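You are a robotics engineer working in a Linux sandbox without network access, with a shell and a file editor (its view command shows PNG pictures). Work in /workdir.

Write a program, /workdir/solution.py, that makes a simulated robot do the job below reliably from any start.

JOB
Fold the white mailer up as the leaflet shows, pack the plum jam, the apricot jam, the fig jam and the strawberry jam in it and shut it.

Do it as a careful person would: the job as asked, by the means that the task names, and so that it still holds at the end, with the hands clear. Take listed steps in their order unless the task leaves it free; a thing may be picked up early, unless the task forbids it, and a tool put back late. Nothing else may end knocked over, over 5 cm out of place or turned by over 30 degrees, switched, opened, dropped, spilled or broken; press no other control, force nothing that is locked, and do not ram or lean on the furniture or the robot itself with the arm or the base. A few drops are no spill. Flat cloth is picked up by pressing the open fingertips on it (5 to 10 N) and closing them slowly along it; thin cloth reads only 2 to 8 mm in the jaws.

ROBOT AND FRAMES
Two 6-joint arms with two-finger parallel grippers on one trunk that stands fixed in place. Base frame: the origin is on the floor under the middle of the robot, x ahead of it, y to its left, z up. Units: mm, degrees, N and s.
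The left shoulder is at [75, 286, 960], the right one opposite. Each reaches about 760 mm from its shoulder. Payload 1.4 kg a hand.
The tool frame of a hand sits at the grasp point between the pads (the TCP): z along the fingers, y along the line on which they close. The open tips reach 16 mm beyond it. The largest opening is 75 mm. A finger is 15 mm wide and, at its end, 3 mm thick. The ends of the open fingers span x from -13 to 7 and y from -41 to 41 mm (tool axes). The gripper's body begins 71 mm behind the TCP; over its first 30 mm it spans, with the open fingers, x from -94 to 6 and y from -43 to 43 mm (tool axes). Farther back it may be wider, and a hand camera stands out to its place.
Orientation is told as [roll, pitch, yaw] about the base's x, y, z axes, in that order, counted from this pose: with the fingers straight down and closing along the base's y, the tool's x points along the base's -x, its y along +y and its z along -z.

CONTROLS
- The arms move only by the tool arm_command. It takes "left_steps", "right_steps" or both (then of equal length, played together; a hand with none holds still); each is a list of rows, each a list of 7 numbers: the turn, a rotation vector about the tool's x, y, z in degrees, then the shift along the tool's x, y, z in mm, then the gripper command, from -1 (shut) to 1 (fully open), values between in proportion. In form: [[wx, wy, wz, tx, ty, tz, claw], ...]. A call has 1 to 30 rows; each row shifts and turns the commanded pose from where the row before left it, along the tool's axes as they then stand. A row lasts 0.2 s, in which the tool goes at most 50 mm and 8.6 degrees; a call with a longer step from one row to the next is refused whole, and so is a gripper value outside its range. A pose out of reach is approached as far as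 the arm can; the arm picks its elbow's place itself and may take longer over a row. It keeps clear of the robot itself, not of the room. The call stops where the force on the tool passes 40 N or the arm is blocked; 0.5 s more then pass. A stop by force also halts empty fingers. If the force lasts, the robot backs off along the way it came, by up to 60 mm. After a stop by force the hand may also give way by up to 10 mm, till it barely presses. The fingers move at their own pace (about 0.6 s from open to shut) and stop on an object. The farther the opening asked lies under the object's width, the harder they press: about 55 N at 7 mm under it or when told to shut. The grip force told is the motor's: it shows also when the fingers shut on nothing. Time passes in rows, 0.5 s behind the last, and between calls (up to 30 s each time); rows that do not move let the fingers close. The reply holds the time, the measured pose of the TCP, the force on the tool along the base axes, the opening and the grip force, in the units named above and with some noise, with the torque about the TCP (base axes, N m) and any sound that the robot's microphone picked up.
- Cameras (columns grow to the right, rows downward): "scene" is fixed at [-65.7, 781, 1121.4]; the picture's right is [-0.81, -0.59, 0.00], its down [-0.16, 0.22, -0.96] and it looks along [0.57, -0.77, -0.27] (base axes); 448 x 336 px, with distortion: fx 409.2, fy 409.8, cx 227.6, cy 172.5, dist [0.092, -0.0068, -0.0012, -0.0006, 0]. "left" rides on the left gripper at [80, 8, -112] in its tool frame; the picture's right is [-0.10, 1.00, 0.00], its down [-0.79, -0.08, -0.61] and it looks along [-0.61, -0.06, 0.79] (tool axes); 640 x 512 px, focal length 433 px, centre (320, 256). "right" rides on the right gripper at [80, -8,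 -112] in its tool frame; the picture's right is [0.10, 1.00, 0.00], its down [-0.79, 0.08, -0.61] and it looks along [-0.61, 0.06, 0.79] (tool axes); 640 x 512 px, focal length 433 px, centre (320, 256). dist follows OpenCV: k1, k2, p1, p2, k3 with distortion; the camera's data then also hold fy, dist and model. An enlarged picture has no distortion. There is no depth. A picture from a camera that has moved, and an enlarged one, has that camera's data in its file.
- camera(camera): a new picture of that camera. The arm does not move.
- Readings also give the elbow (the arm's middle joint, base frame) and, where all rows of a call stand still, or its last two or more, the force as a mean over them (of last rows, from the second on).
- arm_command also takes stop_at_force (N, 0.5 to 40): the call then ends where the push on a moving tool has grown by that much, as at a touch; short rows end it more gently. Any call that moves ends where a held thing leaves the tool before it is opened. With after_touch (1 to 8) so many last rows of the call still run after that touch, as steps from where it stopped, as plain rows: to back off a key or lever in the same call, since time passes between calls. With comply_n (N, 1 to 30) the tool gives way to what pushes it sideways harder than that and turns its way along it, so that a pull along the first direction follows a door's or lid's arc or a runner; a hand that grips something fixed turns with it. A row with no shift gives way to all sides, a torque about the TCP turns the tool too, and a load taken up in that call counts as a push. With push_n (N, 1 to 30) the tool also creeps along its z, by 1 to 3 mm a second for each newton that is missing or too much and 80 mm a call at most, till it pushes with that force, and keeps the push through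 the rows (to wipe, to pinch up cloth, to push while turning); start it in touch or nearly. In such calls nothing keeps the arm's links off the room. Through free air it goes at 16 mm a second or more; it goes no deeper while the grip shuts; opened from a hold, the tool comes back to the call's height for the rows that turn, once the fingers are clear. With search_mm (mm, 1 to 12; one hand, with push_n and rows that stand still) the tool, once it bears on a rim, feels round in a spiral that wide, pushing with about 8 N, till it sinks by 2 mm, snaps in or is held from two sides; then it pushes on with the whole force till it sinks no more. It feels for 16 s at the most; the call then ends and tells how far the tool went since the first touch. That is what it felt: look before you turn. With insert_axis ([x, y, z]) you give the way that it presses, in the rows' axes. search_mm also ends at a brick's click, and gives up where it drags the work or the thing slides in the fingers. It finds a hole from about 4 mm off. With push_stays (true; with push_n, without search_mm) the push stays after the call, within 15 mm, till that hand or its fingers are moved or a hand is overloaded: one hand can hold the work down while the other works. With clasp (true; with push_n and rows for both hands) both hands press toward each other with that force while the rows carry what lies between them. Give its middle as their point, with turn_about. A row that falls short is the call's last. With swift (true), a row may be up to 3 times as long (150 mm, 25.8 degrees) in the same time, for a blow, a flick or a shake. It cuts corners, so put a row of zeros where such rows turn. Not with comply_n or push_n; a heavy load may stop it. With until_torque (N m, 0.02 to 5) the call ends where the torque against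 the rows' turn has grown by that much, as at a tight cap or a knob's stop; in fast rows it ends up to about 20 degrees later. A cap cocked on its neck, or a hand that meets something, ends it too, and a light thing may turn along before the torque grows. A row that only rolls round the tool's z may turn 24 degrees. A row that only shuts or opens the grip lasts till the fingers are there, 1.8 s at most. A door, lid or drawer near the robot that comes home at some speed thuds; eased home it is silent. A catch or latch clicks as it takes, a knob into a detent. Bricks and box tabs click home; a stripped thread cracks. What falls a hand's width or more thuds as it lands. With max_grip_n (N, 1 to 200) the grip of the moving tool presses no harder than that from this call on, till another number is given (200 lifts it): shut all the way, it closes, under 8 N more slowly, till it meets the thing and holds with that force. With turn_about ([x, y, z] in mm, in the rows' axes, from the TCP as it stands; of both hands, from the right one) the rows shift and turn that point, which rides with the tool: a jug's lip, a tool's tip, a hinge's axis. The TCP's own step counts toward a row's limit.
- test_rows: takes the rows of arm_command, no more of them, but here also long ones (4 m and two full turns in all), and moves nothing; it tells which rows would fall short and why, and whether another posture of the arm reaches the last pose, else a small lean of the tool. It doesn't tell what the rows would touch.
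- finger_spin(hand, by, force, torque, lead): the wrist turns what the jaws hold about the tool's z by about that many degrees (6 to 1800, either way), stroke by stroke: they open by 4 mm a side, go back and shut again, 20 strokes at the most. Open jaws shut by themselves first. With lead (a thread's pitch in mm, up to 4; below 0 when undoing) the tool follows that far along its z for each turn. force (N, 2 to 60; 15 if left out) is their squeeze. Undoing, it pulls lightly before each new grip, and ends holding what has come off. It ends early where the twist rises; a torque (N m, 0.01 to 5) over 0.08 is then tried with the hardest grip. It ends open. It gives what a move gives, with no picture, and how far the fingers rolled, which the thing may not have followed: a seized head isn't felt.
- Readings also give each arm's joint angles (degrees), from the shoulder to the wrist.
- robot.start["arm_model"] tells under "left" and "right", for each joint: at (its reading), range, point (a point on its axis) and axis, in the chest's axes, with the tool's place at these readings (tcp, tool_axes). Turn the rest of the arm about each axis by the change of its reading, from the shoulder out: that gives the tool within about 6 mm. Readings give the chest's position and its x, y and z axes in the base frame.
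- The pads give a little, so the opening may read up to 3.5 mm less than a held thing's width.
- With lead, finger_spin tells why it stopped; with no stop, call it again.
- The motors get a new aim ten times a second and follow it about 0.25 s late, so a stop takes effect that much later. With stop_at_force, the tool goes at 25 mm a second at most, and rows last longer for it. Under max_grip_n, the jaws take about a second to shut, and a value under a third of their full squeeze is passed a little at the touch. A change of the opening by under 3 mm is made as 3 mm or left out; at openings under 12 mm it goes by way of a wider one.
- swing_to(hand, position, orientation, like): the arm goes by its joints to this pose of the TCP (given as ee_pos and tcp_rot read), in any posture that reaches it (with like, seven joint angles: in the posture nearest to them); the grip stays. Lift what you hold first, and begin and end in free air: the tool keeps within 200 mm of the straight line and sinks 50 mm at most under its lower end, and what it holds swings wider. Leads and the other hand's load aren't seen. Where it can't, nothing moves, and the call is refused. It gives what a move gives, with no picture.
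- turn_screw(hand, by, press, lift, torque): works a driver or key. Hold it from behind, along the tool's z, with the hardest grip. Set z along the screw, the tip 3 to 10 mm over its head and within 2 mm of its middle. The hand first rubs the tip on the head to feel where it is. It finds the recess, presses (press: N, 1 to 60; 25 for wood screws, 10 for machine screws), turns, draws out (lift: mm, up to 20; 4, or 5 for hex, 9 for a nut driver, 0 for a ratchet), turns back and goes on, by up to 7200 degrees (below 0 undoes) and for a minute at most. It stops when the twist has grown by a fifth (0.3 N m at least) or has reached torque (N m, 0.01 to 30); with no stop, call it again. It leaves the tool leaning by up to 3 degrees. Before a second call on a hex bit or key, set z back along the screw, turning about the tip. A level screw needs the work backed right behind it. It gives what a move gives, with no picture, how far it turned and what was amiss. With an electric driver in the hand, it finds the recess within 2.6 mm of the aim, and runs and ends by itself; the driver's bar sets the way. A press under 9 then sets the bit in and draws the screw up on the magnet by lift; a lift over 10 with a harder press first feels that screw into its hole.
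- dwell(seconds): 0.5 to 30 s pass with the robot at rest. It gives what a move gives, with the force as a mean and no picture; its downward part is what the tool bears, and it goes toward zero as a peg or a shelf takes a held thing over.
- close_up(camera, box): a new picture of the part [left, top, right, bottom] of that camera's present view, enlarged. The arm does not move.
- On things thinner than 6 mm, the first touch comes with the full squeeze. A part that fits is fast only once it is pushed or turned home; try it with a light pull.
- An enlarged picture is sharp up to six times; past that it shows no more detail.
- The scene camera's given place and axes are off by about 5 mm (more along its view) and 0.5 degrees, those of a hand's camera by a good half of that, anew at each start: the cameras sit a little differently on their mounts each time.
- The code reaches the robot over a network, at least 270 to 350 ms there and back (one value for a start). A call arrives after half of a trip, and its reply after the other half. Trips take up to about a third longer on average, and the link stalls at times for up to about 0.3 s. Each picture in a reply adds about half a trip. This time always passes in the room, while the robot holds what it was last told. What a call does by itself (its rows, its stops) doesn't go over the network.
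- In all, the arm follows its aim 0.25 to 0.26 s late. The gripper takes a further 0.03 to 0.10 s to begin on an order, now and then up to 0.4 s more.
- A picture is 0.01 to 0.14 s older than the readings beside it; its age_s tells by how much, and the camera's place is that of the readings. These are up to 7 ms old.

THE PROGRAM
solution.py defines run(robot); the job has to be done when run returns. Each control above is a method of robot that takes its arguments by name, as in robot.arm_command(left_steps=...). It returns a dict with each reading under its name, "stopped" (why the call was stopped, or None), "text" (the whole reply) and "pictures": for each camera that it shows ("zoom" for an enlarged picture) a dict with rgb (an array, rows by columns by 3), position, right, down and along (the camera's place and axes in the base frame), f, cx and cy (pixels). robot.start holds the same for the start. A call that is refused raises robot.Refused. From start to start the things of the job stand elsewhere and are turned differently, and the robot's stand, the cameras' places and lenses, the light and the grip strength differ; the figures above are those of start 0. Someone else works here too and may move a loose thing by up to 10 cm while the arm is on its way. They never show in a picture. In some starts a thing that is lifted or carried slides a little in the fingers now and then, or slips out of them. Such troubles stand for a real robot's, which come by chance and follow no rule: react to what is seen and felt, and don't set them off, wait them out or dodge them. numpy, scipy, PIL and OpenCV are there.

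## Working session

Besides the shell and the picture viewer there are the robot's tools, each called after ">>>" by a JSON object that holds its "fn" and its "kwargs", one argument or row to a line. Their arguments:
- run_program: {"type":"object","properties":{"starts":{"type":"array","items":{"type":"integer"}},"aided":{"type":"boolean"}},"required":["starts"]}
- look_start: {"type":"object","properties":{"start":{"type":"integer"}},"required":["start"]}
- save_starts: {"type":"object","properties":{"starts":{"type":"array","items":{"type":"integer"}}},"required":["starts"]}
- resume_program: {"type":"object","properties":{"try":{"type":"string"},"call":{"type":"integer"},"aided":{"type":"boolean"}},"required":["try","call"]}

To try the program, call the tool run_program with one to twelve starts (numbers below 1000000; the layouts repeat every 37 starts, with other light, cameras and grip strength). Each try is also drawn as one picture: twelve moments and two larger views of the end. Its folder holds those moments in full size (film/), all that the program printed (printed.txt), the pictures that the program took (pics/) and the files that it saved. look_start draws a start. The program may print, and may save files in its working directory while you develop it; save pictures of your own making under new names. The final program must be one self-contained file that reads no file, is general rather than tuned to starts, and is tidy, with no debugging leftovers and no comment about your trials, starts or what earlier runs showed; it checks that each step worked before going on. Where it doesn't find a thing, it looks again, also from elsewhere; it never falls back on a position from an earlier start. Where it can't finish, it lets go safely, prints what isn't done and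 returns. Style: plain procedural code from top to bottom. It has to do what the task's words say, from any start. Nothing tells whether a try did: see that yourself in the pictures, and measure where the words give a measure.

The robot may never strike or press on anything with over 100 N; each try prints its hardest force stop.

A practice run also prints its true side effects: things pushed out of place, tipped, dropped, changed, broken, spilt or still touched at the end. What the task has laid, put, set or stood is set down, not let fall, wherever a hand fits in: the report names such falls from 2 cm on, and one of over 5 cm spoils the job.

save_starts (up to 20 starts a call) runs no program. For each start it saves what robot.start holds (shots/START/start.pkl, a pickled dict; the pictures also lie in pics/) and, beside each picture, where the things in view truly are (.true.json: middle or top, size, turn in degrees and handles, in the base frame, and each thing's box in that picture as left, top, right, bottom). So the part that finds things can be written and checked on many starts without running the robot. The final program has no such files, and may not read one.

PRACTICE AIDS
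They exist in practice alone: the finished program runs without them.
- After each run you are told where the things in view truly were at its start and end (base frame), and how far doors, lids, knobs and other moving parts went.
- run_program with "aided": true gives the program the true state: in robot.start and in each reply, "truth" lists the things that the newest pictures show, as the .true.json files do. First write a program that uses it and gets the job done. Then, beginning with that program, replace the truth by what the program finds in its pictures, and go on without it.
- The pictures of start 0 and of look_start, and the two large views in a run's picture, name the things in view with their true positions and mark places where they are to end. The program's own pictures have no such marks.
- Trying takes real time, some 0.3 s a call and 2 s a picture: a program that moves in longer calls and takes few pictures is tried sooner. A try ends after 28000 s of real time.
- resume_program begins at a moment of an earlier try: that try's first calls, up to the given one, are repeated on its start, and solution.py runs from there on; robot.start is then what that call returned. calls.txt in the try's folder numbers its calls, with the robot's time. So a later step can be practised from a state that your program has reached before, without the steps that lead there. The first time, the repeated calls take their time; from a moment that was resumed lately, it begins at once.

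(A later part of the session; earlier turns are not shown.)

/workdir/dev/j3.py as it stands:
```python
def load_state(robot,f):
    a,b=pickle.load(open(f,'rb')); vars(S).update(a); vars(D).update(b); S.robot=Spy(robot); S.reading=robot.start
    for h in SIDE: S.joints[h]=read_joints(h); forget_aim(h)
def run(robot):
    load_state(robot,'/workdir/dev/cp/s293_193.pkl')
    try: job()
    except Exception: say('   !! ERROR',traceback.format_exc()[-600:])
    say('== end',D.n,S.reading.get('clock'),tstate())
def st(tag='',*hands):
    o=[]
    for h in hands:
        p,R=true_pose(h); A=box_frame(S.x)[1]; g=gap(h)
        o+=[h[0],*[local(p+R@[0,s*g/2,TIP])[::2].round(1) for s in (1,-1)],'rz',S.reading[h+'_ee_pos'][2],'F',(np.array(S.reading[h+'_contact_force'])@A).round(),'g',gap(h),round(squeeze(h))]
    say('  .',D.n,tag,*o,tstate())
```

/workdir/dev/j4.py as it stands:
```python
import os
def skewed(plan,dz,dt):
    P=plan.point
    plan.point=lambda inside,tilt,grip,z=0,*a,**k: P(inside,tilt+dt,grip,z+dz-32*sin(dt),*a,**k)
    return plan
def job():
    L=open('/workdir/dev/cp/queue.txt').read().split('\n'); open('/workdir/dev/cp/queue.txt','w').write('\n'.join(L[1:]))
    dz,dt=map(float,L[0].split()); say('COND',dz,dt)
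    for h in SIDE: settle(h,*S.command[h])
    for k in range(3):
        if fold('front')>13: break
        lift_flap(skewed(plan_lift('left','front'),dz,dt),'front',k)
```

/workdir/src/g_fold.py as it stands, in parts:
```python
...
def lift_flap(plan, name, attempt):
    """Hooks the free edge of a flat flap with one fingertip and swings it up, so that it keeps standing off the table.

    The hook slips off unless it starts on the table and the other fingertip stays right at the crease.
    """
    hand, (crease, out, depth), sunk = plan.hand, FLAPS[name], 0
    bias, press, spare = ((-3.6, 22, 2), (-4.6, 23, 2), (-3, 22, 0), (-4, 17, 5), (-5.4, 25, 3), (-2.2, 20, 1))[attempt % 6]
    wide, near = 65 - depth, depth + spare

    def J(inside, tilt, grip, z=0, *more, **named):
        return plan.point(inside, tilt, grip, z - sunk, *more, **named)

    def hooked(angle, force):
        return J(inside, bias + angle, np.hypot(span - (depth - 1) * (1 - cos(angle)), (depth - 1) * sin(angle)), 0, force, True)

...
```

```bash
cd /workdir; cat src/d_move.py
```

```text
# ---------------------------------------------------------------- moving

def aim(pose, grip, force=(0, 0, 0), off=(0, 0, TIP), shut=False):
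    """A way point: the true pose, the opening, and the force to give there at a point of the tool.

    With shut the jaws are told to close all the way, and the opening is the one that they should stop at.
    """
    return SimpleNamespace(p=np.asarray(pose[0], float), R=pose[1], grip=grip, force=np.asarray(force, float),
                           off=np.asarray(off, float), shut=shut)


def at(point, axes, grip=0.0, finger=0, force=(0, 0, 0), shut=False):
    """A way point told in the mailer's frame: where the fingertips are, or the inner edge of one of them."""
    A = box_frame(S.x)[1]
    R = A @ axes
    off = [0, finger * (grip / 2 + 0.7), TIP]
    return aim((world(point) - R @ off, R), grip, A @ np.asarray(force, float), off, shut)


def on(panel, angles, point, axes, grip, force=(0, 0, 0), shut=False):
    """A way point that rides with a panel when the creases stand at these angles; told as for the flat blank."""
    R, t = panel_frames({**folds(S.x), **angles})[panel]
    return at(t + R @ np.asarray(point, float), R @ axes, grip, 0, force, shut)


def shifted(point, shift):
    return aim((point.p + shift, point.R), point.grip, shut=point.shut)


def take_reading(reply):
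    """Keeps a reply, and follows the way that each joint last moved and what that does to its play."""
    S.reading = reply
    S.clicked |= 'click' in reply['text']
    for hand in SIDE:
        q = read_joints(hand)
        kept = np.ones(len(S.x))
        kept[ARM[hand][PLAY]] = np.exp(-np.abs(q - S.joints[hand]) / 30)
        S.x = S.x * kept
        S.P = S.P * np.outer(kept, kept) + np.diag((1 - kept ** 2) * PLAY_SPREAD ** 2)
        S.way[hand] = np.clip(S.way[hand] + (q - S.joints[hand]) / 0.4, -1, 1)
        S.joints[hand] = q


def felt(hand):
    return np.linalg.norm(S.reading[hand + '_contact_force'])


def borne(hand):
    """How hard the hand is pushed upward."""
    return S.reading[hand + '_contact_force'][2]


def squeeze(hand):
    return S.reading[hand + '_finger_force']


def lag(hand):
    return np.linalg.norm(true_pose(hand)[0] - S.aim[hand].p)


def forget_aim(hand):
    """After a stop the commanded pose is no longer known, and is reckoned from the readings."""
    q = read_joints(hand)
    p, _, points, axes = chain(hand, q)
    load = torques(points, axes, p, S.reading[hand + '_contact_force']) + axes @ S.reading[hand + '_ft_torque']
    S.command[hand], S.reckoned[hand] = chain(hand, q - MOTOR_GIVE * load)[:2], True
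    S.aim[hand] = aim(true_pose(hand), S.aim[hand].grip, shut=S.aim[hand].shut)


def claw(point):
    return -1.0 if point.shut else float(np.clip(point.grip / 37.5 - 1, -1, 1))


def rows_through(hand, points):
    """Rows for arm_command, with the arm's errors and its give under each point's force allowed for."""
    rows, way, last = [], S.way[hand], joints_for(hand, S.aim[hand].p, S.aim[hand].R)[0]
    for point in points:
        q = joints_for(hand, point.p, point.R)[0]
        way, last = np.clip(way + (q - last) / 0.4, -1, 1), q
        give = np.degrees(torques(*chain(hand, q)[2:], point.p + point.R @ point.off, point.force) / JOINT_STIFFNESS)
        p, R = chain(hand, q - joint_error(S.x, hand, gravity(hand, q), way) + give + FRICTION_LAG * way)[:2]
        p0, R0 = S.command[hand]
        turn, shift = rot_vector(R0.T @ R), p - p0
        count = int(max(np.linalg.norm(turn) / 8.5, np.linalg.norm(shift) / 49)) + 1
        for k in range(count):
            rows.append([*(turn / count).tolist(), *((R0 @ rot(turn * k / count)).T @ shift / count).tolist(), claw(point)])
        S.command[hand], S.aim[hand] = (p, R), point
    return rows


def between(last, points, step):
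    """The way points with straight steps of at most this length filled in."""
    out = []
    for point in points:
        turn = rot_vector(last.R.T @ point.R)
        count = int(max(np.linalg.norm(point.p - last.p) / step, np.linalg.norm(turn) / min(7, step / 2),
                        np.linalg.norm(point.force - last.force) / 3)) + 1
        for share in np.arange(1, count + 1) / count:
            p, grip, force, off = (a + (b - a) * share for a, b in (
                (last.p, point.p), (last.grip, point.grip), (last.force, point.force), (last.off, point.off)))
            out.append(aim((p, last.R @ rot(turn * share)), grip, force, off, point.shut))
        last = point
    return out


def within_reach(hand, point):
    """The way point, drawn in a little toward the shoulder if it would straighten the elbow."""
    q, spare = joints_for(hand, point.p, point.R)
    shoulder, _, wrist = chain(hand, q)[2][1:4]
    p = point.p + np.clip(SPARE - spare, 0, 15) * (shoulder - wrist) / np.linalg.norm(shoulder - wrist)
    if margin(hand, p, point.R) < -1:
        raise Upset('a way point is out of reach')
    return aim((p, point.R), point.grip, point.force, point.off, point.shut)


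def send(rows, grip_limit=None):
    """Runs these rows of each hand."""
    limit = {'max_grip_n': grip_limit} if grip_limit else {}
    take_reading(S.robot.arm_command(**{hand + '_steps': own for hand, own in rows.items()}, **limit))
    for hand in SIDE:
        if S.reading['stopped'] or f'{hand} hand out of reach' in S.reading['text']:
            forget_aim(hand)


def drive(ways, step=30.0, rest=1, grip_limit=None):
    """Takes one hand or both through their way points, with some rows of rest at the end.

    A hand that holds the mailer down takes up its push again after a stop. Card that comes out of the jaws is no
    reason to give up, as long as no jar is being carried.
    """
    ways = {hand: [within_reach(hand, point) for point in between(S.aim[hand], points, step)] for hand, points in ways.items()}
    count = max(map(len, ways.values())) + rest
    ways = {hand: points + points[-1:] * (count - len(points)) for hand, points in ways.items()}
    done = 0
    while done < count:
        for hand, point in S.holding.items():
            if hand not in ways and S.aim[hand] is not point:
                send({hand: rows_through(hand, [point])})
        rows = {hand: rows_through(hand, points[done:done + 24])[:30] for hand, points in ways.items()}
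        length, aims = max(map(len, rows.values())), dict(S.aim)
        send({hand: own + [[0.0] * 6 + own[-1][6:]] * (length - len(own)) for hand, own in rows.items()}, grip_limit)
        row = re.search(r'stopped in row (\d+).*left the tool', S.reading['text'])
        if row and not S.carrying:
            done += max(int(row[1]) - 1, 1)
        elif S.reading['stopped'] or any(np.linalg.norm(S.aim[hand].p - aims[hand].p) > 20 for hand in ways):
            raise Upset('the arm was stopped')
        else:
            done += 24


def move(hand, points, step=30.0, rest=1, grip_limit=None):
    drive({hand: points}, step, rest, grip_limit)


def set_jaws(hand, opening):
    """Moves the jaws alone."""
    last = S.aim[hand]
    S.aim[hand] = aim((last.p, last.R), opening, last.force, last.off)
    send({hand: [[0.0] * 6 + [claw(S.aim[hand])]] * 7}, 200)


# ---------------------------------------------------------------- choosing postures and ways

def card_points(x):
    return on_panels(panel_poses(x), SPOTS[:, 0].astype(int), np.c_[SPOTS[:, 1:], np.zeros(len(SPOTS))])


def bulks(hand, points):
    return np.vstack([bulk(hand, point.p, point.R, point.grip) for point in points])


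def to_things(points):
    """How far these points are from the robot's stand, the leaflet, the tray and the jars.

    The leaflet may be anywhere beyond the blank, except where a jar is being fetched from.
    """
    height = points[:, 2] - TABLE
    gaps = [np.maximum(points[:, 0] - 130, height - 130),
            np.maximum(S.far + 0.3 * height - points[:, 0], 110 - np.linalg.norm(points[:, :2] - S.fetching, axis=1))]
    if S.tray is not None:
        gaps.append(np.maximum(np.abs((points - S.tray[0]) @ S.tray[1])[:, :2].max(axis=1) - 90, height - 12))
    gaps += [np.maximum(np.linalg.norm(points[:, :2] - jar, axis=1) - 28, height - 56) for jar in S.jars]
    return np.min(gaps, axis=0)


def room(hand, point, card, other=None, first=FINGERS):
    """The room that the hand has at a way point. The fingers may touch the card unless first is 0.

    Where the hand presses down, how far that is from the table's edge counts as room too.
    """
    balls = bulk(hand, point.p, point.R, point.grip)
    places, gaps = balls[:, :3], to_things(balls[:, :3])
    gaps[first:] = np.min([gaps[first:], places[first:, 2] - TABLE - 2, cdist(places[first:], card).min(axis=1)], axis=0)
    if other is not None:
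        gaps = np.minimum(gaps, (cdist(places, other[:, :3]) - other[:, 3]).min(axis=1) - 32)
    pressing = [point.p[0] + point.R[0] @ [point.off[0], s * point.grip / 2, point.off[2]] - S.edge
                for s in (1, -1) if point.force[2] < -10]
    return min([np.min(gaps - balls[:, 3]), *pressing])


def easiest(hand, point, options, keys, other=None, further=lambda P: []):
    """Plans a stroke: of the (cost, option) pairs it takes the one whose key way points are best reached and have room.

    point(option, ...) makes the stroke's way points; keys and further list some, given that function with the option
    filled in. At the further ones the card will have moved. A score of 14 is the best; under 0 the stroke may well fail.
    """
    card, best = card_points(S.x), (-15.0, 0, options[0][1])
    for cost, option in sorted(options, key=lambda pair: pair[0]):
        if 14 - cost <= best[0]:
            break
        P, reach, tight = partial(point, option), 14, 0
        checks = [(key, card) for key in keys(P)] + [(key, [[0, 0, 0]]) for key in further(P)]
        for key, _ in checks:
            spare = margin(hand, key.p, key.R)
            reach = min(reach, spare - 3 * max(4 - spare, 0))
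            if reach - cost <= best[0]:
                break
        for key, obstacle in checks:
            if reach + tight - cost <= best[0]:
                break
            tight = min(tight, room(hand, key, obstacle, other) - 8)
        if reach + tight - cost > best[0]:
            best = (reach + tight - cost, cost, option)
    P = partial(point, best[2])
    return SimpleNamespace(hand=hand, score=best[0] + 0.6 * best[1], option=best[2], point=P,
                           bulk=bulks(hand, keys(P) + further(P)))


def other_hand(hand):
    return bulks(OTHER[hand], [S.aim[OTHER[hand]]])


def swing(hand, start, end):
    """Way points that turn the joints evenly from one way point to another."""
    first, last = joints_for(hand, start.p, start.R)[0], joints_for(hand, end.p, end.R)[0]
    count = int(np.abs(last - first).max() / 5) + 1
    return [aim(chain(hand, q)[:2], end.grip, shut=end.shut) for q in np.linspace(first, last, count + 1)[1:-1]] + [end]


def settle(hand, p, R):
    """Has the robot itself take the arm to this pose of its readings, in the usual posture; the command is then known."""
    like = np.insert(joints_for(hand, p, R)[0], 2, 0)
    try:
        take_reading(S.robot.swing_to(hand=hand, position=p.tolist(), orientation=roll_pitch_yaw(R).tolist(), like=like.tolist()))
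    except S.robot.Refused:
        return
    S.command[hand], S.reckoned[hand] = (p, R), False
    if S.reading['stopped']:
        forget_aim(hand)


def home(hand):
    return aim((np.array([290, 470 * SIDE[hand], 980]), tool_axes(10 * SIDE[hand])), 75)


def go(hand, point, rest=1):
    """Goes through free air to a way point, by as high a way as it takes to keep clear, or else round by its resting place."""
    start, card, other, ways = S.aim[hand], card_points(S.x), other_hand(hand), []
    need = min(20, *(room(hand, end, card, other, 0) - 2 for end in (start, point)))
    for lift in (0, 40, 80, 130):
        ends = [shifted(end, UP * min(lift, max(TABLE + 90 + lift - end.p[2], 0))) for end in (start, point)]
        if lift == 0 or all(margin(hand, end.p, end.R) >= min(margin(hand, low.p, low.R), 3)
                            for end, low in zip(ends, (start, point))):
            way = [ends[0], *swing(hand, *ends), point] if lift else swing(hand, start, point)
            ways.append((min(room(hand, step, card, other, 0) for step in way), way))
            if ways[-1][0] >= need:
                break
    else:
        aside = aim((home(hand).p, home(hand).R), point.grip, shut=point.shut)
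        way = swing(hand, start, aside) + swing(hand, aside, point)
        ways.append((min(need, *(room(hand, step, card, other, 0) for step in way)) - 8, way))
    move(hand, max(ways, key=lambda pair: pair[0])[1], rest=rest)
    if S.reckoned[hand]:
        settle(hand, *S.command[hand])


def park(hand):
    if np.linalg.norm(S.aim[hand].p - home(hand).p) > 30:
        go(hand, home(hand))


def withdraw(hand):
    """Lets go of whatever the hand is at, and draws it back along its fingers and up; a straight elbow is bent first."""
    S.holding.pop(hand, None)
    for _ in range(3):
        if S.reading[hand + '_joint angles'][3] < 20:
            p, R = true_pose(hand)
            settle(hand, p + 90 * UP - 70 * heading(outward(hand, p)), R)
        last = S.aim[hand] = aim(true_pose(hand), gap(hand))
        if last.p[2] > TABLE + 165:
            return
        eased = aim((last.p + 2 * UP, last.R), min(last.grip + 16, 75))
        back = shifted(eased, 35 * UP - 35 * last.R[:, 2])
        high = shifted(back, UP * max(TABLE + 170 - back.p[2], 0))
        try:
            return move(hand, [eased] * 4 + [point for point in (back, high) if margin(hand, point.p, point.R) > 0], 12, 1, 200)
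        except Upset:
            pass
```

```bash
cd /workdir; for n in 126 127 128 129; do echo "#### $n"; cut -c1-170 runs/${n}_start293/log.txt | head -60; done | head -220
```

```text
#### 126
COND 3.0 0.0
== 195 t534 lift_flap l 14 [1, 0] front 0 [352. 177.  61.]
  . 196  l [-55.9  75.3] [-130.6   67.5] rz 862.4 F [-1. -2. -0.] g 75.1 0 iR=30 B[336. 179.  62.]
  fit 197 l [0.8]  moved [ 7.  1. -1.] off [12. -7. -1.]
  . 198  l [-55.3  19.4] [-130.    11.7] rz 807.2 F [ 0. -0.  1.] g 75.1 0 iR=30 B[336. 179.  62.]
  . 199  l [-54.4   5.9] [-129.    -2.5] rz 793.4 F [1. 2. 1.] g 75.1 0 iR=30 B[336. 179.  62.]
  . 200  l [-54.7   5.5] [-129.    -2.8] rz 793.0 F [ 0. -2.  6.] g 74.8 0 iR=30 B[336. 179.  62.]
  . 201  l [-54.4   1.9] [-114.7   -3. ] rz 791.1 F [-2. -0.  3.] g 60.5 0 iR=30 B[338. 183.  62.]
  . 202  l [-58.4  -2. ] [-118.1   -4.4] rz 788.3 F [ 3. -0. 20.] g 59.8 0 iR=30 B[339. 183.  62.]
  . 203  l [-58.6  -0.8] [-113.8    9.2] rz 794.7 F [-3. -1. 17.] g 56.1 10 front=12 iR=30 B[339. 183.  62.]
  . 204  l [-54.8   0.3] [-88.8  44.9] rz 809.0 F [ 2. -1. 24.] g 56.1 9 front=55 iR=30 B[339. 184.  62.]
  . 205  l [-62.8  75.1] [-137.9   75.2] rz 867.1 F [-0.  1. -0.] g 75.1 0 front=24 iR=30 B[338. 183.  62.]
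  fit 206 l [0.95]  moved [-3. -1. -0.] off [ 9. -8. -1.] front=29~1/24
== end 206 562.8 front=24 iR=30 B[338. 183.  62.]
#### 127
COND 0.0 0.0
== 195 t534 lift_flap l 14 [1, 0] front 0 [352. 177.  61.]
  . 196  l [-56.   72.7] [-130.7   64.7] rz 859.7 F [-1. -2. -0.] g 75.1 0 iR=30 B[336. 179.  62.]
  fit 197 l [0.8]  moved [ 7.  1. -1.] off [12. -7. -1.]
  . 198  l [-55.2  16.9] [-129.9    8.9] rz 804.6 F [0. 0. 1.] g 75.1 0 iR=30 B[336. 179.  62.]
  . 199  l [-54.7   5.2] [-129.1   -2.9] rz 792.8 F [ 0. -2.  8.] g 74.8 0 iR=30 B[336. 179.  62.]
  . 200  l [-51.8   2.1] [-115.2   -3.3] rz 791.1 F [-0.  2.  4.] g 63.6 0 iR=30 B[339. 183.  62.]
  . 201  l [-55.9  -2. ] [-118.8   -4.3] rz 788.4 F [ 4. -2. 22.] g 62.9 0 iR=30 B[339. 183.  62.]
  . 202  l [-55.9  -1.4] [-114.1    9.7] rz 794.5 F [-2. -1. 16.] g 59.2 11 front=13 iR=30 B[339. 183.  62.]
  . 203  l [-52.1  -2.2] [-88.   44.9] rz 807.8 F [ 0. -1. 21.] g 59.2 11 front=55 iR=30 B[339. 183.  62.]
  . 204  l [-60.9  75.4] [-136.    75.4] rz 867.3 F [-1.  1. -0.] g 75.1 0 front=24 iR=30 B[339. 183.  62.]
  fit 205 l [0.92]  moved [-3. -1. -1.] off [ 9. -8. -1.] front=28~1/24
== end 205 561.7 front=24 iR=30 B[339. 183.  62.]
#### 128
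COND 0.0 1.4
== 195 t534 lift_flap l 14 [1, 0] front 0 [352. 177.  61.]
  . 196  l [-56.  72.] [-130.9   66.1] rz 860.0 F [-1. -1. -0.] g 75.1 0 iR=30 B[336. 179.  62.]
  fit 197 l [0.79]  moved [ 6.  1. -1.] off [12. -7. -1.]
  . 198  l [-55.2  16.1] [-130.1   10. ] rz 804.6 F [ 0. -0.  1.] g 75.1 0 iR=30 B[336. 179.  62.]
  . 199  l [-54.2   3.7] [-129.    -2.8] rz 792.0 F [ 1. -0.  4.] g 75.1 0 iR=30 B[336. 179.  62.]
  . 200  l [-54.4   3.3] [-128.9   -3.2] rz 791.6 F [ 0. -4. 11.] g 74.8 0 iR=30 B[336. 179.  62.]
  . 201  l [-54.1  -0.4] [-120.4   -3.1] rz 789.7 F [-2. -2.  5.] g 66.3 1 iR=30 B[336. 179.  62.]
  . 202  l [-48.8  -0.6] [-112.4   -3.3] rz 789.6 F [-3. -2.  5.] g 63.6 0 iR=30 B[339. 185.  63.]
  . 203  l [-52.2  -2.8] [-115.3   -4.7] rz 787.7 F [ 3. -1. 24.] g 63.2 1 iR=30 B[339. 186.  63.]
  . 204  l [-51.9  -2.3] [-111.4   10.3] rz 794.3 F [-2.  0. 19.] g 60.9 7 front=14 iR=30 B[339. 186.  63.]
  . 205  l [-50.4  -2.3] [-84.7  45.9] rz 808.2 F [ 0.  0. 23.] g 59.2 9 front=57 iR=30 B[339. 186.  63.]
  . 206  l [-56.4  71.1] [-129.8   73.1] rz 863.9 F [ 0.  1. -2.] g 73.4 0 front=25 iR=30 B[339. 186.  63.]
  fit 207 l [0.91]  moved [-5. -2. -0.] off [ 9. -8. -1.] front=30~1/25
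== end 207 563.9 front=25 iR=30 B[339. 186.  63.]
#### 129
COND 1.5 -1.4
== 195 t534 lift_flap l 14 [1, 0] front 0 [352. 177.  61.]
  . 196  l [-56.   74.4] [-130.5   64.6] rz 860.6 F [-1. -2. -0.] g 75.1 0 iR=30 B[336. 179.  62.]
  fit 197 l [0.81]  moved [ 6.  1. -1.] off [12. -7. -1.]
  . 198  l [-55.5  18.4] [-129.9    8.6] rz 805.3 F [ 0. -0.  1.] g 75.1 0 iR=30 B[336. 179.  62.]
  . 199  l [-55.2   6.8] [-129.3   -3. ] rz 793.7 F [ 0. -0.  7.] g 74.8 0 iR=30 B[336. 179.  62.]
  . 200  l [-53.8   3.3] [-117.1   -2.9] rz 792.0 F [-1. -2.  5.] g 63.6 0 iR=30 B[338. 181.  62.]
  . 201  l [-58.3  -0.4] [-121.1   -4.2] rz 789.4 F [ 4. -2. 22.] g 62.9 0 iR=30 B[338. 181.  62.]
  . 202  l [-64.1   0.3] [-115.6    9.7] rz 795.5 F [-3.  0. 12.] g 52.4 9 front=12 iR=30 B[338. 182.  62.]
  . 203  l [-59.5  76.1] [-134.2   74.4] rz 867.0 F [ 1. -0. -1.] g 74.8 0 iR=30 B[339. 183.  62.]
  fit 204 l [0.9]  moved [-4.  0. -0.] off [12. -8. -1.] front=6~2/0WRONG
== 204 t556 lift_flap l 14 [1, 0] front 1 [351. 175.  61.]
  . 205  l [-56.6  76.3] [-130.8   66.7] rz 863.6 F [ 1.  3. -1.] g 74.8 0 iR=30 B[339. 183.  62.]
  fit 206 l [0.94]  moved [-0. -1.  0.] off [11. -7. -1.] front=6~1/0WRONG
  . 207  l [-57.1  19.6] [-131.2    9.7] rz 806.7 F [0. 1. 0.] g 74.8 0 iR=30 B[339. 183.  62.]
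  . 208  l [-56.8   7. ] [-130.9   -2.8] rz 794.0 F [-1.  1.  0.] g 74.8 0 iR=30 B[339. 183.  62.]
  . 209  l [-56.4   6.7] [-130.5   -3.1] rz 793.7 F [-1. -2.  7.] g 74.8 0 iR=30 B[339. 183.  62.]
  . 210  l [-52.8   3.1] [-118.4   -3.3] rz 791.9 F [-3. -1.  4.] g 66.0 1 iR=30 B[339. 183.  62.]
  . 211  l [-57.    0.5] [-121.7   -5. ] rz 789.7 F [ 5. -1. 27.] g 64.9 0 iR=30 B[339. 184.  62.]
  . 212  l [-71.6  -1.7] [-106.6    3.8] rz 791.9 F [ 1. -1. 12.] g 35.4 0 iR=30 B[339. 183.  62.]
  . 213  l [-57.9  73.5] [-132.6   71.7] rz 864.5 F [-0. -0. -1.] g 74.8 0 iR=30 B[341. 186.  63.]
  fit 214 l [0.92]  moved [-4.  3.  0.] off [12. -7. -2.] front=6~2/0WRONG
== 214 t578 lift_flap l 14 [1, 0] front 2 [353. 179.  61.]
  . 215  l [-56.4  76.6] [-130.6   66.8] rz 863.7 F [0. 2. 0.] g 74.8 0 iR=30 B[341. 186.  63.]
  fit 216 l [0.94]  moved [-0. -0. -0.] off [11. -7. -1.] front=6~1/0WRONG
  . 217  l [-56.9  20.2] [-131.    10.4] rz 807.5 F [-1.  0.  0.] g 74.8 0 iR=30 B[341. 186.  63.]
  . 218  l [-56.7   7.2] [-130.8   -2.6] rz 794.4 F [ 0. -1.  1.] g 74.8 0 iR=30 B[341. 186.  63.]
  . 219  l [-56.3   6.3] [-130.4   -3.5] rz 793.5 F [-1. -3.  8.] g 74.8 0 iR=30 B[341. 186.  63.]
  . 220  l [-55.6   2.5] [-118.5   -3.5] rz 791.6 F [-2. -1.  5.] g 63.2 0 iR=30 B[342. 187.  63.]
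  . 221  l [-58.5  -1.2] [-121.    -4.9] rz 788.9 F [ 4. -2. 22.] g 62.6 0 iR=30 B[343. 188.  63.]
  . 222  l [-66.   -1.6] [-113.2    6.7] rz 793.3 F [ 1.  3. 10.] g 47.9 0 iR=30 B[342. 188.  63.]
  . 223  l [-61.5  75.4] [-136.6   73.6] rz 866.4 F [ 1.  1. -1.] g 75.1 0 iR=30 B[343. 187.  63.]
  fit 224 l [0.91]  moved [-1.  3. -0.] off [11. -8. -1.] front=6~2/0WRONG
== end 224 599.5 iR=30 B[343. 187.  63.]
```

```bash
cd /workdir; cat dev/lifts.py; ls runs | cut -d_ -f1 | sort | uniq -c | tail -30 | tr '\n' ' '; python3 dev/lifts2.py 108 109 111 120 2>&1 | tail -30
```

```text
import sys,re,glob,collections
rows=[]
for b in sys.argv[2:]:
  for d in sorted(glob.glob(f'/workdir/runs/{b}_start*')):
    try: L=open(d+'/log.txt').read().split('\n== ')
    except: continue
    for blk in L:
        h=blk.split('\n')[0]
        m=re.search(r'lift_flap (\w) (-?\d+) (\[.*?\]) (\w+) (\d+)',h)
        if not m: continue
        nm=m[4]
        st=[l for l in blk.split('\n') if l.startswith('  . ')]
        P=[]
        for l in st:
            mm=re.search(r'[lr] \[\s*(\S+)\s+(\S+)\s+(\S+)\] F \[\s*(\S+)\s+(\S+)\s+(\S+)\] g (\S+) (\d+)',l)
            a=re.search(r' '+nm+r'=(-?\d+)',l); B=re.search(r'B\[\s*(\S+)\s+(\S+)\s+(\S+)\]',l)
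            P.append(([float(x) for x in mm.groups()],int(a[1]) if a else 0,[float(x) for x in B.groups()] if B else None))
        if not P: continue
        ok=P[-1][1]>=13 or max(p[1] for p in P)>45
        rows.append((d.split('/')[-1],nm,int(m[5]),m[3],ok,P))
c=collections.Counter((r[1],r[2],r[4]) for r in rows)
for nm in sorted({r[1] for r in rows}):
    print(nm,' '.join(f'a{a}:{c[nm,a,True]}/{c[nm,a,True]+c[nm,a,False]}' for a in range(12) if c[nm,a,True]+c[nm,a,False]))
for r in rows:
    if r[1]==sys.argv[1]:
        P=[p for p in r[5] if p[0][2]<40]
        k=next((i for i,p in enumerate(P) if p[0][5]>11 and p[0][2]<0.5 and p[0][6]<72),None)
        if k is None or k+1>=len(P): continue
        a,b=P[k],P[k+1]
        print(r[0][:3],r[0][9:],r[2],r[3],'OK ' if r[4] else '-- ','sweeps',k-1,'press u',a[0][0],'z',a[0][2],'Fz',a[0][5],'g',a[0][6],'| hook u',b[0][0],'z',b[0][2],'Fz',b[0][5],'g',b[0][6],'sq',b[0][7],'ang',b[1])
      1 100       1 101      10 102      12 103       3 104       1 105       1 106       1 107      12 108      12 109      12 110      12 111       1 112       1 113       1 114       1 115       1 116       1 117       1 118       1 119      12 120       1 121      12 122       1 123       1 124       1 125       1 126       1 127       1 128       1 129 f first -- 45 -16x:1 -13x:2 -12x:2 -10x:3 -9x:1 -6x:1 1:4 2:2 4:27 5:2
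f first OK 3 -3:1 -1:1 2:1
f later -- 14 -21x:1 -13x:2 -12x:1 -10x:1 -8:2 -8x:1 -6:1 -5:1 2:1 4:2 5:1
f later OK 44 -6:2 -5:4 -4:14 -3:16 -2:6 -1:2
i first -- 4 -33x:1 -17x:1 -8x:1 3:1
i first OK 92 -4:2 -3:4 -2:6 -1:5 0:16 -0:5 1:7 2:2 3:31 4:14
i later OK 4 -6:1 -2:3
t first -- 22 -27x:1 -18x:2 -15x:1 -12x:1 -11x:1 -9x:1 1:2 2:7 3:6
t first OK 26 -1:1 0:1 -0:1 1:2 2:11 3:10
t later -- 2 -3:1 2:1
t later OK 20 -6:2 -5:1 -4:5 -3:8 -1:1 0:1 2:1 3:1
w first -- 15 -25x:1 -20x:1 -17x:1 -16x:1 -14x:1 -13x:1 -11x:2 -9x:1 -7x:1 3:3 4:2
w first OK 76 -3:3 -2:5 -1:9 0:14 -0:2 1:16 2:4 3:10 4:13
w later OK 20 -5:2 -4:1 -3:5 -2:2 -1:4 0:3 -0:3
```

```bash
cd /workdir; python3 - <<'E'
f='src/g_fold.py'; s=open(f).read()
old="((-3.6, 22, 2), (-4.6, 23, 2), (-3, 22, 0), (-4, 17, 5), (-5.4, 25, 3), (-2.2, 20, 1))[attempt % 6]"
new="((-3, 22, 2), (-4.2, 22, 2), (-1.8, 22, 2), (-4, 17, 5), (-5.4, 25, 3), (-0.8, 22, 2))[attempt % 6]"
assert old in s
open(f,'w').write(s.replace(old,new))
E
printf '1.5 -1.4\n0 1.4\n3 0\n-1.5 0\n' > dev/cp/queue.txt; dev/mk.sh dev/j3.py dev/j4.py
```

```text
(no output)
```

>>> {"fn": "resume_program", "kwargs": {
  "try": "122_start293",
  "call": 193,
  "aided": true
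}}

```text
start 293: the program ran to its end; ended at 614 s after 35 calls; force stops 0; side effects: none; picture: runs/130_start293/film.png
truly, at the start (base frame, mm): white mailer middle [392.0, 271.0, 771.0], turned -66.0 degrees; plum jam middle [596.0, -119.0, 799.0], turned 125.0 degrees; white mailer inside top [395.0, 273.0, 773.0], turned -66.0 degrees; apricot jam middle [565.0, -46.0, 799.0], turned 101.0 degrees; fig jam middle [492.0, -77.0, 799.0], turned 125.0 degrees; strawberry jam middle [523.0, -150.0, 799.0], turned 101.0 degrees; white mailer front wall middle [310.0, 236.0, 771.0], turned to 0.0 degrees (shut 90.0, open 0.0); white mailer right front ear middle [355.0, 135.0, 771.0], turned to -0.0 degrees (shut 90.0, open 0.0); white mailer right outer wall middle [440.0, 161.0, 771.0], turned to -0.0 degrees (shut 90.0, open 0.0); white mailer right wall top middle [454.0, 129.0, 771.0], turned to -0.0 degrees (shut 90.0, open 0.0); white mailer left front ear middle [267.0, 337.0, 771.0], turned to -0.0 degrees (shut 90.0, open 0.0); white mailer right inner wall middle [467.0, 97.0, 771.0], turned to -0.0 degrees (shut 90.0, open 0.0); white mailer back wall middle [474.0, 306.0, 771.0], turned to -0.0 degrees (shut 90.0, open 0.0); white mailer left outer wall middle [344.0, 381.0, 771.0], turned to -0.0 degrees (shut 90.0, open 0.0); white mailer right back ear middle [516.0, 205.0, 771.0], turned to -0.0 degrees (shut 90.0, open 0.0); white mailer left wall top middle [330.0, 413.0, 771.0], turned to 0.0 degrees (shut 90.0, open 0.0)
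truly, at the end (base frame, mm): white mailer middle [345.0, 191.0, 772.0], turned -26.0 degrees; plum jam middle [598.0, -123.0, 799.0], turned 128.0 degrees; white mailer inside top [346.0, 195.0, 773.0], turned -26.0 degrees; apricot jam middle [564.0, -50.0, 799.0], turned 103.0 degrees; fig jam middle [492.0, -85.0, 799.0], turned 127.0 degrees; strawberry jam middle [526.0, -157.0, 799.0], turned 103.0 degrees; white mailer front wall middle [307.0, 114.0, 784.0], turned to 23.3 degrees (shut 90.0, open 0.0); white mailer right front ear middle [406.0, 66.0, 784.0], turned to 0.7 degrees (shut 90.0, open 0.0); white mailer left front ear middle [208.0, 164.0, 784.0], turned to 0.8 degrees (shut 90.0, open 0.0); white mailer right outer wall middle [452.0, 138.0, 772.0], turned to 0.1 degrees (shut 90.0, open 0.0); white mailer right wall top middle [484.0, 122.0, 772.0], turned to -0.2 degrees (shut 90.0, open 0.0); white mailer left outer wall middle [237.0, 244.0, 771.0], turned to -0.2 degrees (shut 90.0, open 0.0); white mailer right inner wall middle [511.0, 109.0, 787.0], turned to 29.7 degrees (shut 90.0, open 0.0); white mailer back wall middle [384.0, 271.0, 772.0], turned to -0.1 degrees (shut 90.0, open 0.0); white mailer left wall top middle [206.0, 260.0, 771.0], turned to -0.0 degrees (shut 90.0, open 0.0); white mailer right back ear middle [483.0, 221.0, 772.0], turned to 0.4 degrees (shut 90.0, open 0.0)
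truly, parts that move: white mailer front wall turns from 90 (shut) to 0 (open) degrees: 0 at the start, 0 to 53.6 on the way, 23.3 at the end; white mailer right front ear turns from 90 (shut) to 0 (open) degrees: -0 at the start, -0 to 0.8 on the way, 0.7 at the end; white mailer right outer wall turns from 90 (shut) to 0 (open) degrees: -0 at the start, -0 to 0.1 on the way, 0.1 at the end; white mailer right wall top turns from 90 (shut) to 0 (open) degrees: -0 at the start, -0.2 to -0 on the way, -0.2 at the end; white mailer left front ear turns from 90 (shut) to 0 (open) degrees: -0 at the start, -0 to 0.8 on the way, 0.8 at the end; white mailer right inner wall turns from 90 (shut) to 0 (open) degrees: -0 at the start, -0 to 30.1 on the way, 29.7 at the end; white mailer back wall turns from 90 (shut) to 0 (open) degrees: -0 at the start, -0.1 to -0 on the way, -0.1 at the end; white mailer left outer wall turns from 90 (shut) to 0 (open) degrees: -0 at the start, -0.5 to -0 on the way, -0.2 at the end
```

>>> {"fn": "resume_program", "kwargs": {
  "try": "122_start293",
  "call": 193,
  "aided": true
}}

```text
start 293: the program ran to its end; ended at 564 s after 14 calls; force stops 0; side effects: none; picture: runs/131_start293/film.png
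truly, at the start (base frame, mm): white mailer middle [392.0, 271.0, 771.0], turned -66.0 degrees; plum jam middle [596.0, -119.0, 799.0], turned 125.0 degrees; white mailer inside top [395.0, 273.0, 773.0], turned -66.0 degrees; apricot jam middle [565.0, -46.0, 799.0], turned 101.0 degrees; fig jam middle [492.0, -77.0, 799.0], turned 125.0 degrees; strawberry jam middle [523.0, -150.0, 799.0], turned 101.0 degrees; white mailer front wall middle [310.0, 236.0, 771.0], turned to 0.0 degrees (shut 90.0, open 0.0); white mailer right front ear middle [355.0, 135.0, 771.0], turned to -0.0 degrees (shut 90.0, open 0.0); white mailer right outer wall middle [440.0, 161.0, 771.0], turned to -0.0 degrees (shut 90.0, open 0.0); white mailer right wall top middle [454.0, 129.0, 771.0], turned to -0.0 degrees (shut 90.0, open 0.0); white mailer left front ear middle [267.0, 337.0, 771.0], turned to -0.0 degrees (shut 90.0, open 0.0); white mailer right inner wall middle [467.0, 97.0, 771.0], turned to -0.0 degrees (shut 90.0, open 0.0); white mailer back wall middle [474.0, 306.0, 771.0], turned to -0.0 degrees (shut 90.0, open 0.0); white mailer left outer wall middle [344.0, 381.0, 771.0], turned to -0.0 degrees (shut 90.0, open 0.0); white mailer right back ear middle [516.0, 205.0, 771.0], turned to -0.0 degrees (shut 90.0, open 0.0); white mailer left wall top middle [330.0, 413.0, 771.0], turned to 0.0 degrees (shut 90.0, open 0.0)
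truly, at the end (base frame, mm): white mailer middle [340.0, 186.0, 772.0], turned -28.0 degrees; plum jam middle [598.0, -123.0, 799.0], turned 128.0 degrees; white mailer inside top [342.0, 190.0, 773.0], turned -28.0 degrees; apricot jam middle [564.0, -50.0, 799.0], turned 103.0 degrees; fig jam middle [492.0, -85.0, 799.0], turned 127.0 degrees; strawberry jam middle [526.0, -157.0, 799.0], turned 103.0 degrees; white mailer front wall middle [300.0, 110.0, 785.0], turned to 25.3 degrees (shut 90.0, open 0.0); white mailer right front ear middle [399.0, 60.0, 785.0], turned to 0.8 degrees (shut 90.0, open 0.0); white mailer left front ear middle [203.0, 162.0, 785.0], turned to 0.8 degrees (shut 90.0, open 0.0); white mailer right outer wall middle [446.0, 131.0, 772.0], turned to 0.1 degrees (shut 90.0, open 0.0); white mailer right wall top middle [477.0, 115.0, 772.0], turned to -0.2 degrees (shut 90.0, open 0.0); white mailer left outer wall middle [234.0, 242.0, 771.0], turned to -0.3 degrees (shut 90.0, open 0.0); white mailer right inner wall middle [504.0, 101.0, 787.0], turned to 29.9 degrees (shut 90.0, open 0.0); white mailer back wall middle [381.0, 265.0, 772.0], turned to -0.2 degrees (shut 90.0, open 0.0); white mailer right back ear middle [479.0, 213.0, 772.0], turned to 0.4 degrees (shut 90.0, open 0.0); white mailer left wall top middle [203.0, 258.0, 771.0], turned to -0.0 degrees (shut 90.0, open 0.0)
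truly, parts that move: white mailer front wall turns from 90 (shut) to 0 (open) degrees: 0 at the start, 0 to 57 on the way, 25.3 at the end; white mailer right front ear turns from 90 (shut) to 0 (open) degrees: -0 at the start, -0 to 0.8 on the way, 0.8 at the end; white mailer right outer wall turns from 90 (shut) to 0 (open) degrees: -0 at the start, -0 to 0.1 on the way, 0.1 at the end; white mailer right wall top turns from 90 (shut) to 0 (open) degrees: -0 at the start, -0.2 to -0 on the way, -0.2 at the end; white mailer left front ear turns from 90 (shut) to 0 (open) degrees: -0 at the start, -0 to 0.8 on the way, 0.8 at the end; white mailer right inner wall turns from 90 (shut) to 0 (open) degrees: -0 at the start, -0 to 30.1 on the way, 29.9 at the end; white mailer back wall turns from 90 (shut) to 0 (open) degrees: -0 at the start, -0.2 to -0 on the way, -0.2 at the end; white mailer left outer wall turns from 90 (shut) to 0 (open) degrees: -0 at the start, -0.6 to -0 on the way, -0.3 at the end
```

```bash
cd /workdir; for n in 130 131; do echo "#### $n"; cut -c1-150 runs/${n}_start293/log.txt | head -40; done
```

```text
#### 130
COND 1.5 -1.4
== 195 t534 lift_flap l 14 [1, 0] front 0 [352. 177.  61.]
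  . 196  l [-56.2  74.6] [-130.7   64.8] rz 860.8 F [-1. -1. -0.] g 75.1 0 iR=30 B[336. 179.  62.]
  fit 197 l [0.8]  moved [ 7.  1. -1.] off [12. -7. -1.]
  . 198  l [-55.3  18.8] [-129.8    8.9] rz 805.7 F [ 1. -0. -0.] g 75.1 0 iR=30 B[336. 179.  62.]
  . 199  l [-55.4   6.8] [-129.6   -3. ] rz 793.7 F [0. 1. 4.] g 74.8 0 iR=30 B[336. 179.  62.]
  . 200  l [-53.3   3.5] [-116.2   -3. ] rz 792.1 F [-2. -3.  4.] g 63.2 0 iR=30 B[338. 182.  62.]
  . 201  l [-56.9  -1. ] [-119.7   -4.2] rz 789.1 F [ 3. -1. 19.] g 62.9 0 iR=30 B[338. 182.  62.]
  . 202  l [-60.5  -0.3] [-114.7    9.7] rz 795.2 F [-3. -1. 13.] g 55.1 7 front=12 iR=30 B[338. 183.  62.]
  . 203  l [-61.5  -0.6] [-61.5  -0.6] rz 786.7 F [-4.  2.  6.] g 0.0 31 iR=30 B[340. 183.  63.]
  . 205  l [-66.   76.7] [-140.5   75. ] rz 867.7 F [1. 3. 0.] g 74.5 0 iR=30 B[341. 186.  63.]
  fit 206 l [0.89]  moved [-8.  1. -0.] off [11. -8. -2.] front=6~2/0
== 206 t563 lift_flap l 14 [1, 0] front 1 [352. 178.  61.]
  . 207  l [-56.8  76.4] [-130.7   67. ] rz 863.9 F [ 0.  3. -1.] g 74.5 0 iR=30 B[341. 186.  63.]
  fit 208 l [0.94]  moved [-1. -0. -0.] off [11. -7. -2.] front=6~1/0WRONG
  . 209  l [-57.1  20.1] [-131.    10.3] rz 807.5 F [0. 0. 2.] g 74.5 0 iR=30 B[341. 186.  63.]
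  . 210  l [-56.8   6.6] [-130.7   -3.2] rz 793.9 F [0. 1. 2.] g 74.5 0 iR=30 B[341. 186.  63.]
  . 211  l [-56.8   6.2] [-130.7   -3.6] rz 793.5 F [-1. -0.  7.] g 74.5 0 iR=30 B[341. 186.  63.]
  . 212  l [-53.7   2.4] [-119.4   -3.7] rz 791.6 F [-3. -2.  4.] g 66.0 1 iR=30 B[341. 186.  63.]
  . 213  l [-58.3  -0.4] [-123.1   -5.2] rz 789.3 F [ 5. -1. 25.] g 64.9 0 iR=30 B[341. 186.  63.]
  . 214  l [-73.5  -1.7] [-98.4   2. ] rz 791.1 F [0. 0. 9.] g 25.2 0 iR=30 B[340. 183.  63.]
  . 215  l [-58.9  73.2] [-134.    71.4] rz 864.4 F [ 1. -0. -1.] g 75.1 0 iR=30 B[342. 186.  63.]
  fit 216 l [0.96]  moved [-2.  2. -0.] off [12. -7. -1.] front=6~2/0WRONG
== 216 t585 lift_flap l 14 [1, 0] front 2 [354. 179.  62.]
  . 217  l [-55.6  75.8] [-130.1   66. ] rz 863.4 F [ 0.  2. -1.] g 75.1 0 iR=30 B[342. 186.  63.]
  fit 218 l [0.95]  moved [ 0. -1.  0.] off [11. -6. -1.] front=6~1/0WRONG
  . 219  l [-56.2  18.5] [-130.7    8.7] rz 806.0 F [ 1. -0.  1.] g 75.1 0 iR=30 B[342. 186.  63.]
  . 220  l [-56.4   6.2] [-130.6   -3.6] rz 793.6 F [ 0. -1.  5.] g 74.8 0 iR=30 B[342. 186.  63.]
  . 221  l [-56.6   5.9] [-130.8   -3.9] rz 793.3 F [ 0. -2.  7.] g 74.8 0 iR=30 B[342. 186.  63.]
  . 222  l [-54.3   2.6] [-120.3   -3.7] rz 791.8 F [-3. -0.  6.] g 66.3 1 iR=30 B[342. 186.  63.]
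  . 223  l [-48.5   2. ] [-114.6   -3.8] rz 791.5 F [-2. -2.  4.] g 66.3 1 iR=30 B[344. 191.  64.]
  . 224  l [-52.8  -2.5] [-118.4   -4.9] rz 788.5 F [ 3. -2. 20.] g 65.6 0 iR=30 B[344. 191.  64.]
  . 225  l [-55.6  -1.9] [-113.4    9.2] rz 794.7 F [-2. -1. 16.] g 58.8 7 front=13 iR=30 B[345. 191.  64.]
  . 226  l [-53.4  -0.7] [-89.2  43.5] rz 808.5 F [-1.  0. 21.] g 56.8 13 front=54 iR=30 B[345. 191.  64.]
  . 227  l [-62.6  75.1] [-137.7   73.5] rz 866.6 F [ 0.  2. -2.] g 75.1 0 front=23 iR=30 B[345. 191.  64.]
  fit 228 l [0.91]  moved [-4.  1. -1.] off [ 9. -8. -1.] front=27~1/23
== end 228 613.0 front=23 iR=30 B[345. 191.  64.]
#### 131
COND 0.0 1.4
== 195 t534 lift_flap l 14 [1, 0] front 0 [352. 177.  61.]
  . 196  l [-56.1  71.9] [-131.    65.9] rz 859.8 F [-0.  1. -1.] g 75.1 0 iR=30 B[336. 179.  62.]
  fit 197 l [0.79]  moved [ 7.  0. -1.] off [12. -7. -1.]
  . 198  l [-54.8  15.7] [-129.7    9.5] rz 804.1 F [ 1.  1. -1.] g 75.1 0 iR=30 B[336. 179.  62.]
  . 199  l [-54.5   3.2] [-129.3   -3. ] rz 791.6 F [0. 2. 3.] g 75.1 0 iR=30 B[336. 179.  62.]
  . 200  l [-54.8   3.1] [-129.4   -3.1] rz 791.5 F [ 1. -2. 10.] g 74.8 0 iR=30 B[336. 179.  62.]
  . 201  l [-53.8  -0.8] [-120.    -3.5] rz 789.3 F [-2.  0.  6.] g 66.3 1 iR=30 B[337. 179.  62.]
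  . 202  l [-48.5  -0.6] [-112.1   -3.2] rz 789.6 F [-3. -0.  4.] g 63.6 1 iR=30 B[339. 185.  62.]
  . 203  l [-50.7  -2.7] [-113.9   -4.6] rz 787.8 F [-0. -2. 23.] g 63.2 1 iR=30 B[340. 185.  62.]
  . 204  l [-50.6  -2.1] [-110.7   10.9] rz 794.6 F [-2. -1. 22.] g 61.5 8 front=14 iR=30 B[340. 185.  62.]
  . 205  l [-49.   -2.4] [-83.1  46. ] rz 808.2 F [-0.  0. 22.] g 59.2 9 front=57 iR=30 B[340. 186.  62.]
  . 206  l [-55.  72.] [-128.3   73.7] rz 864.6 F [-0.  1.  0.] g 73.4 0 front=25 iR=30 B[340. 186.  62.]
  fit 207 l [0.95]  moved [-7. -1. -1.] off [ 9. -8. -1.] front=30~1/25
== end 207 563.5 front=25 iR=30 B[340. 186.  62.]
```

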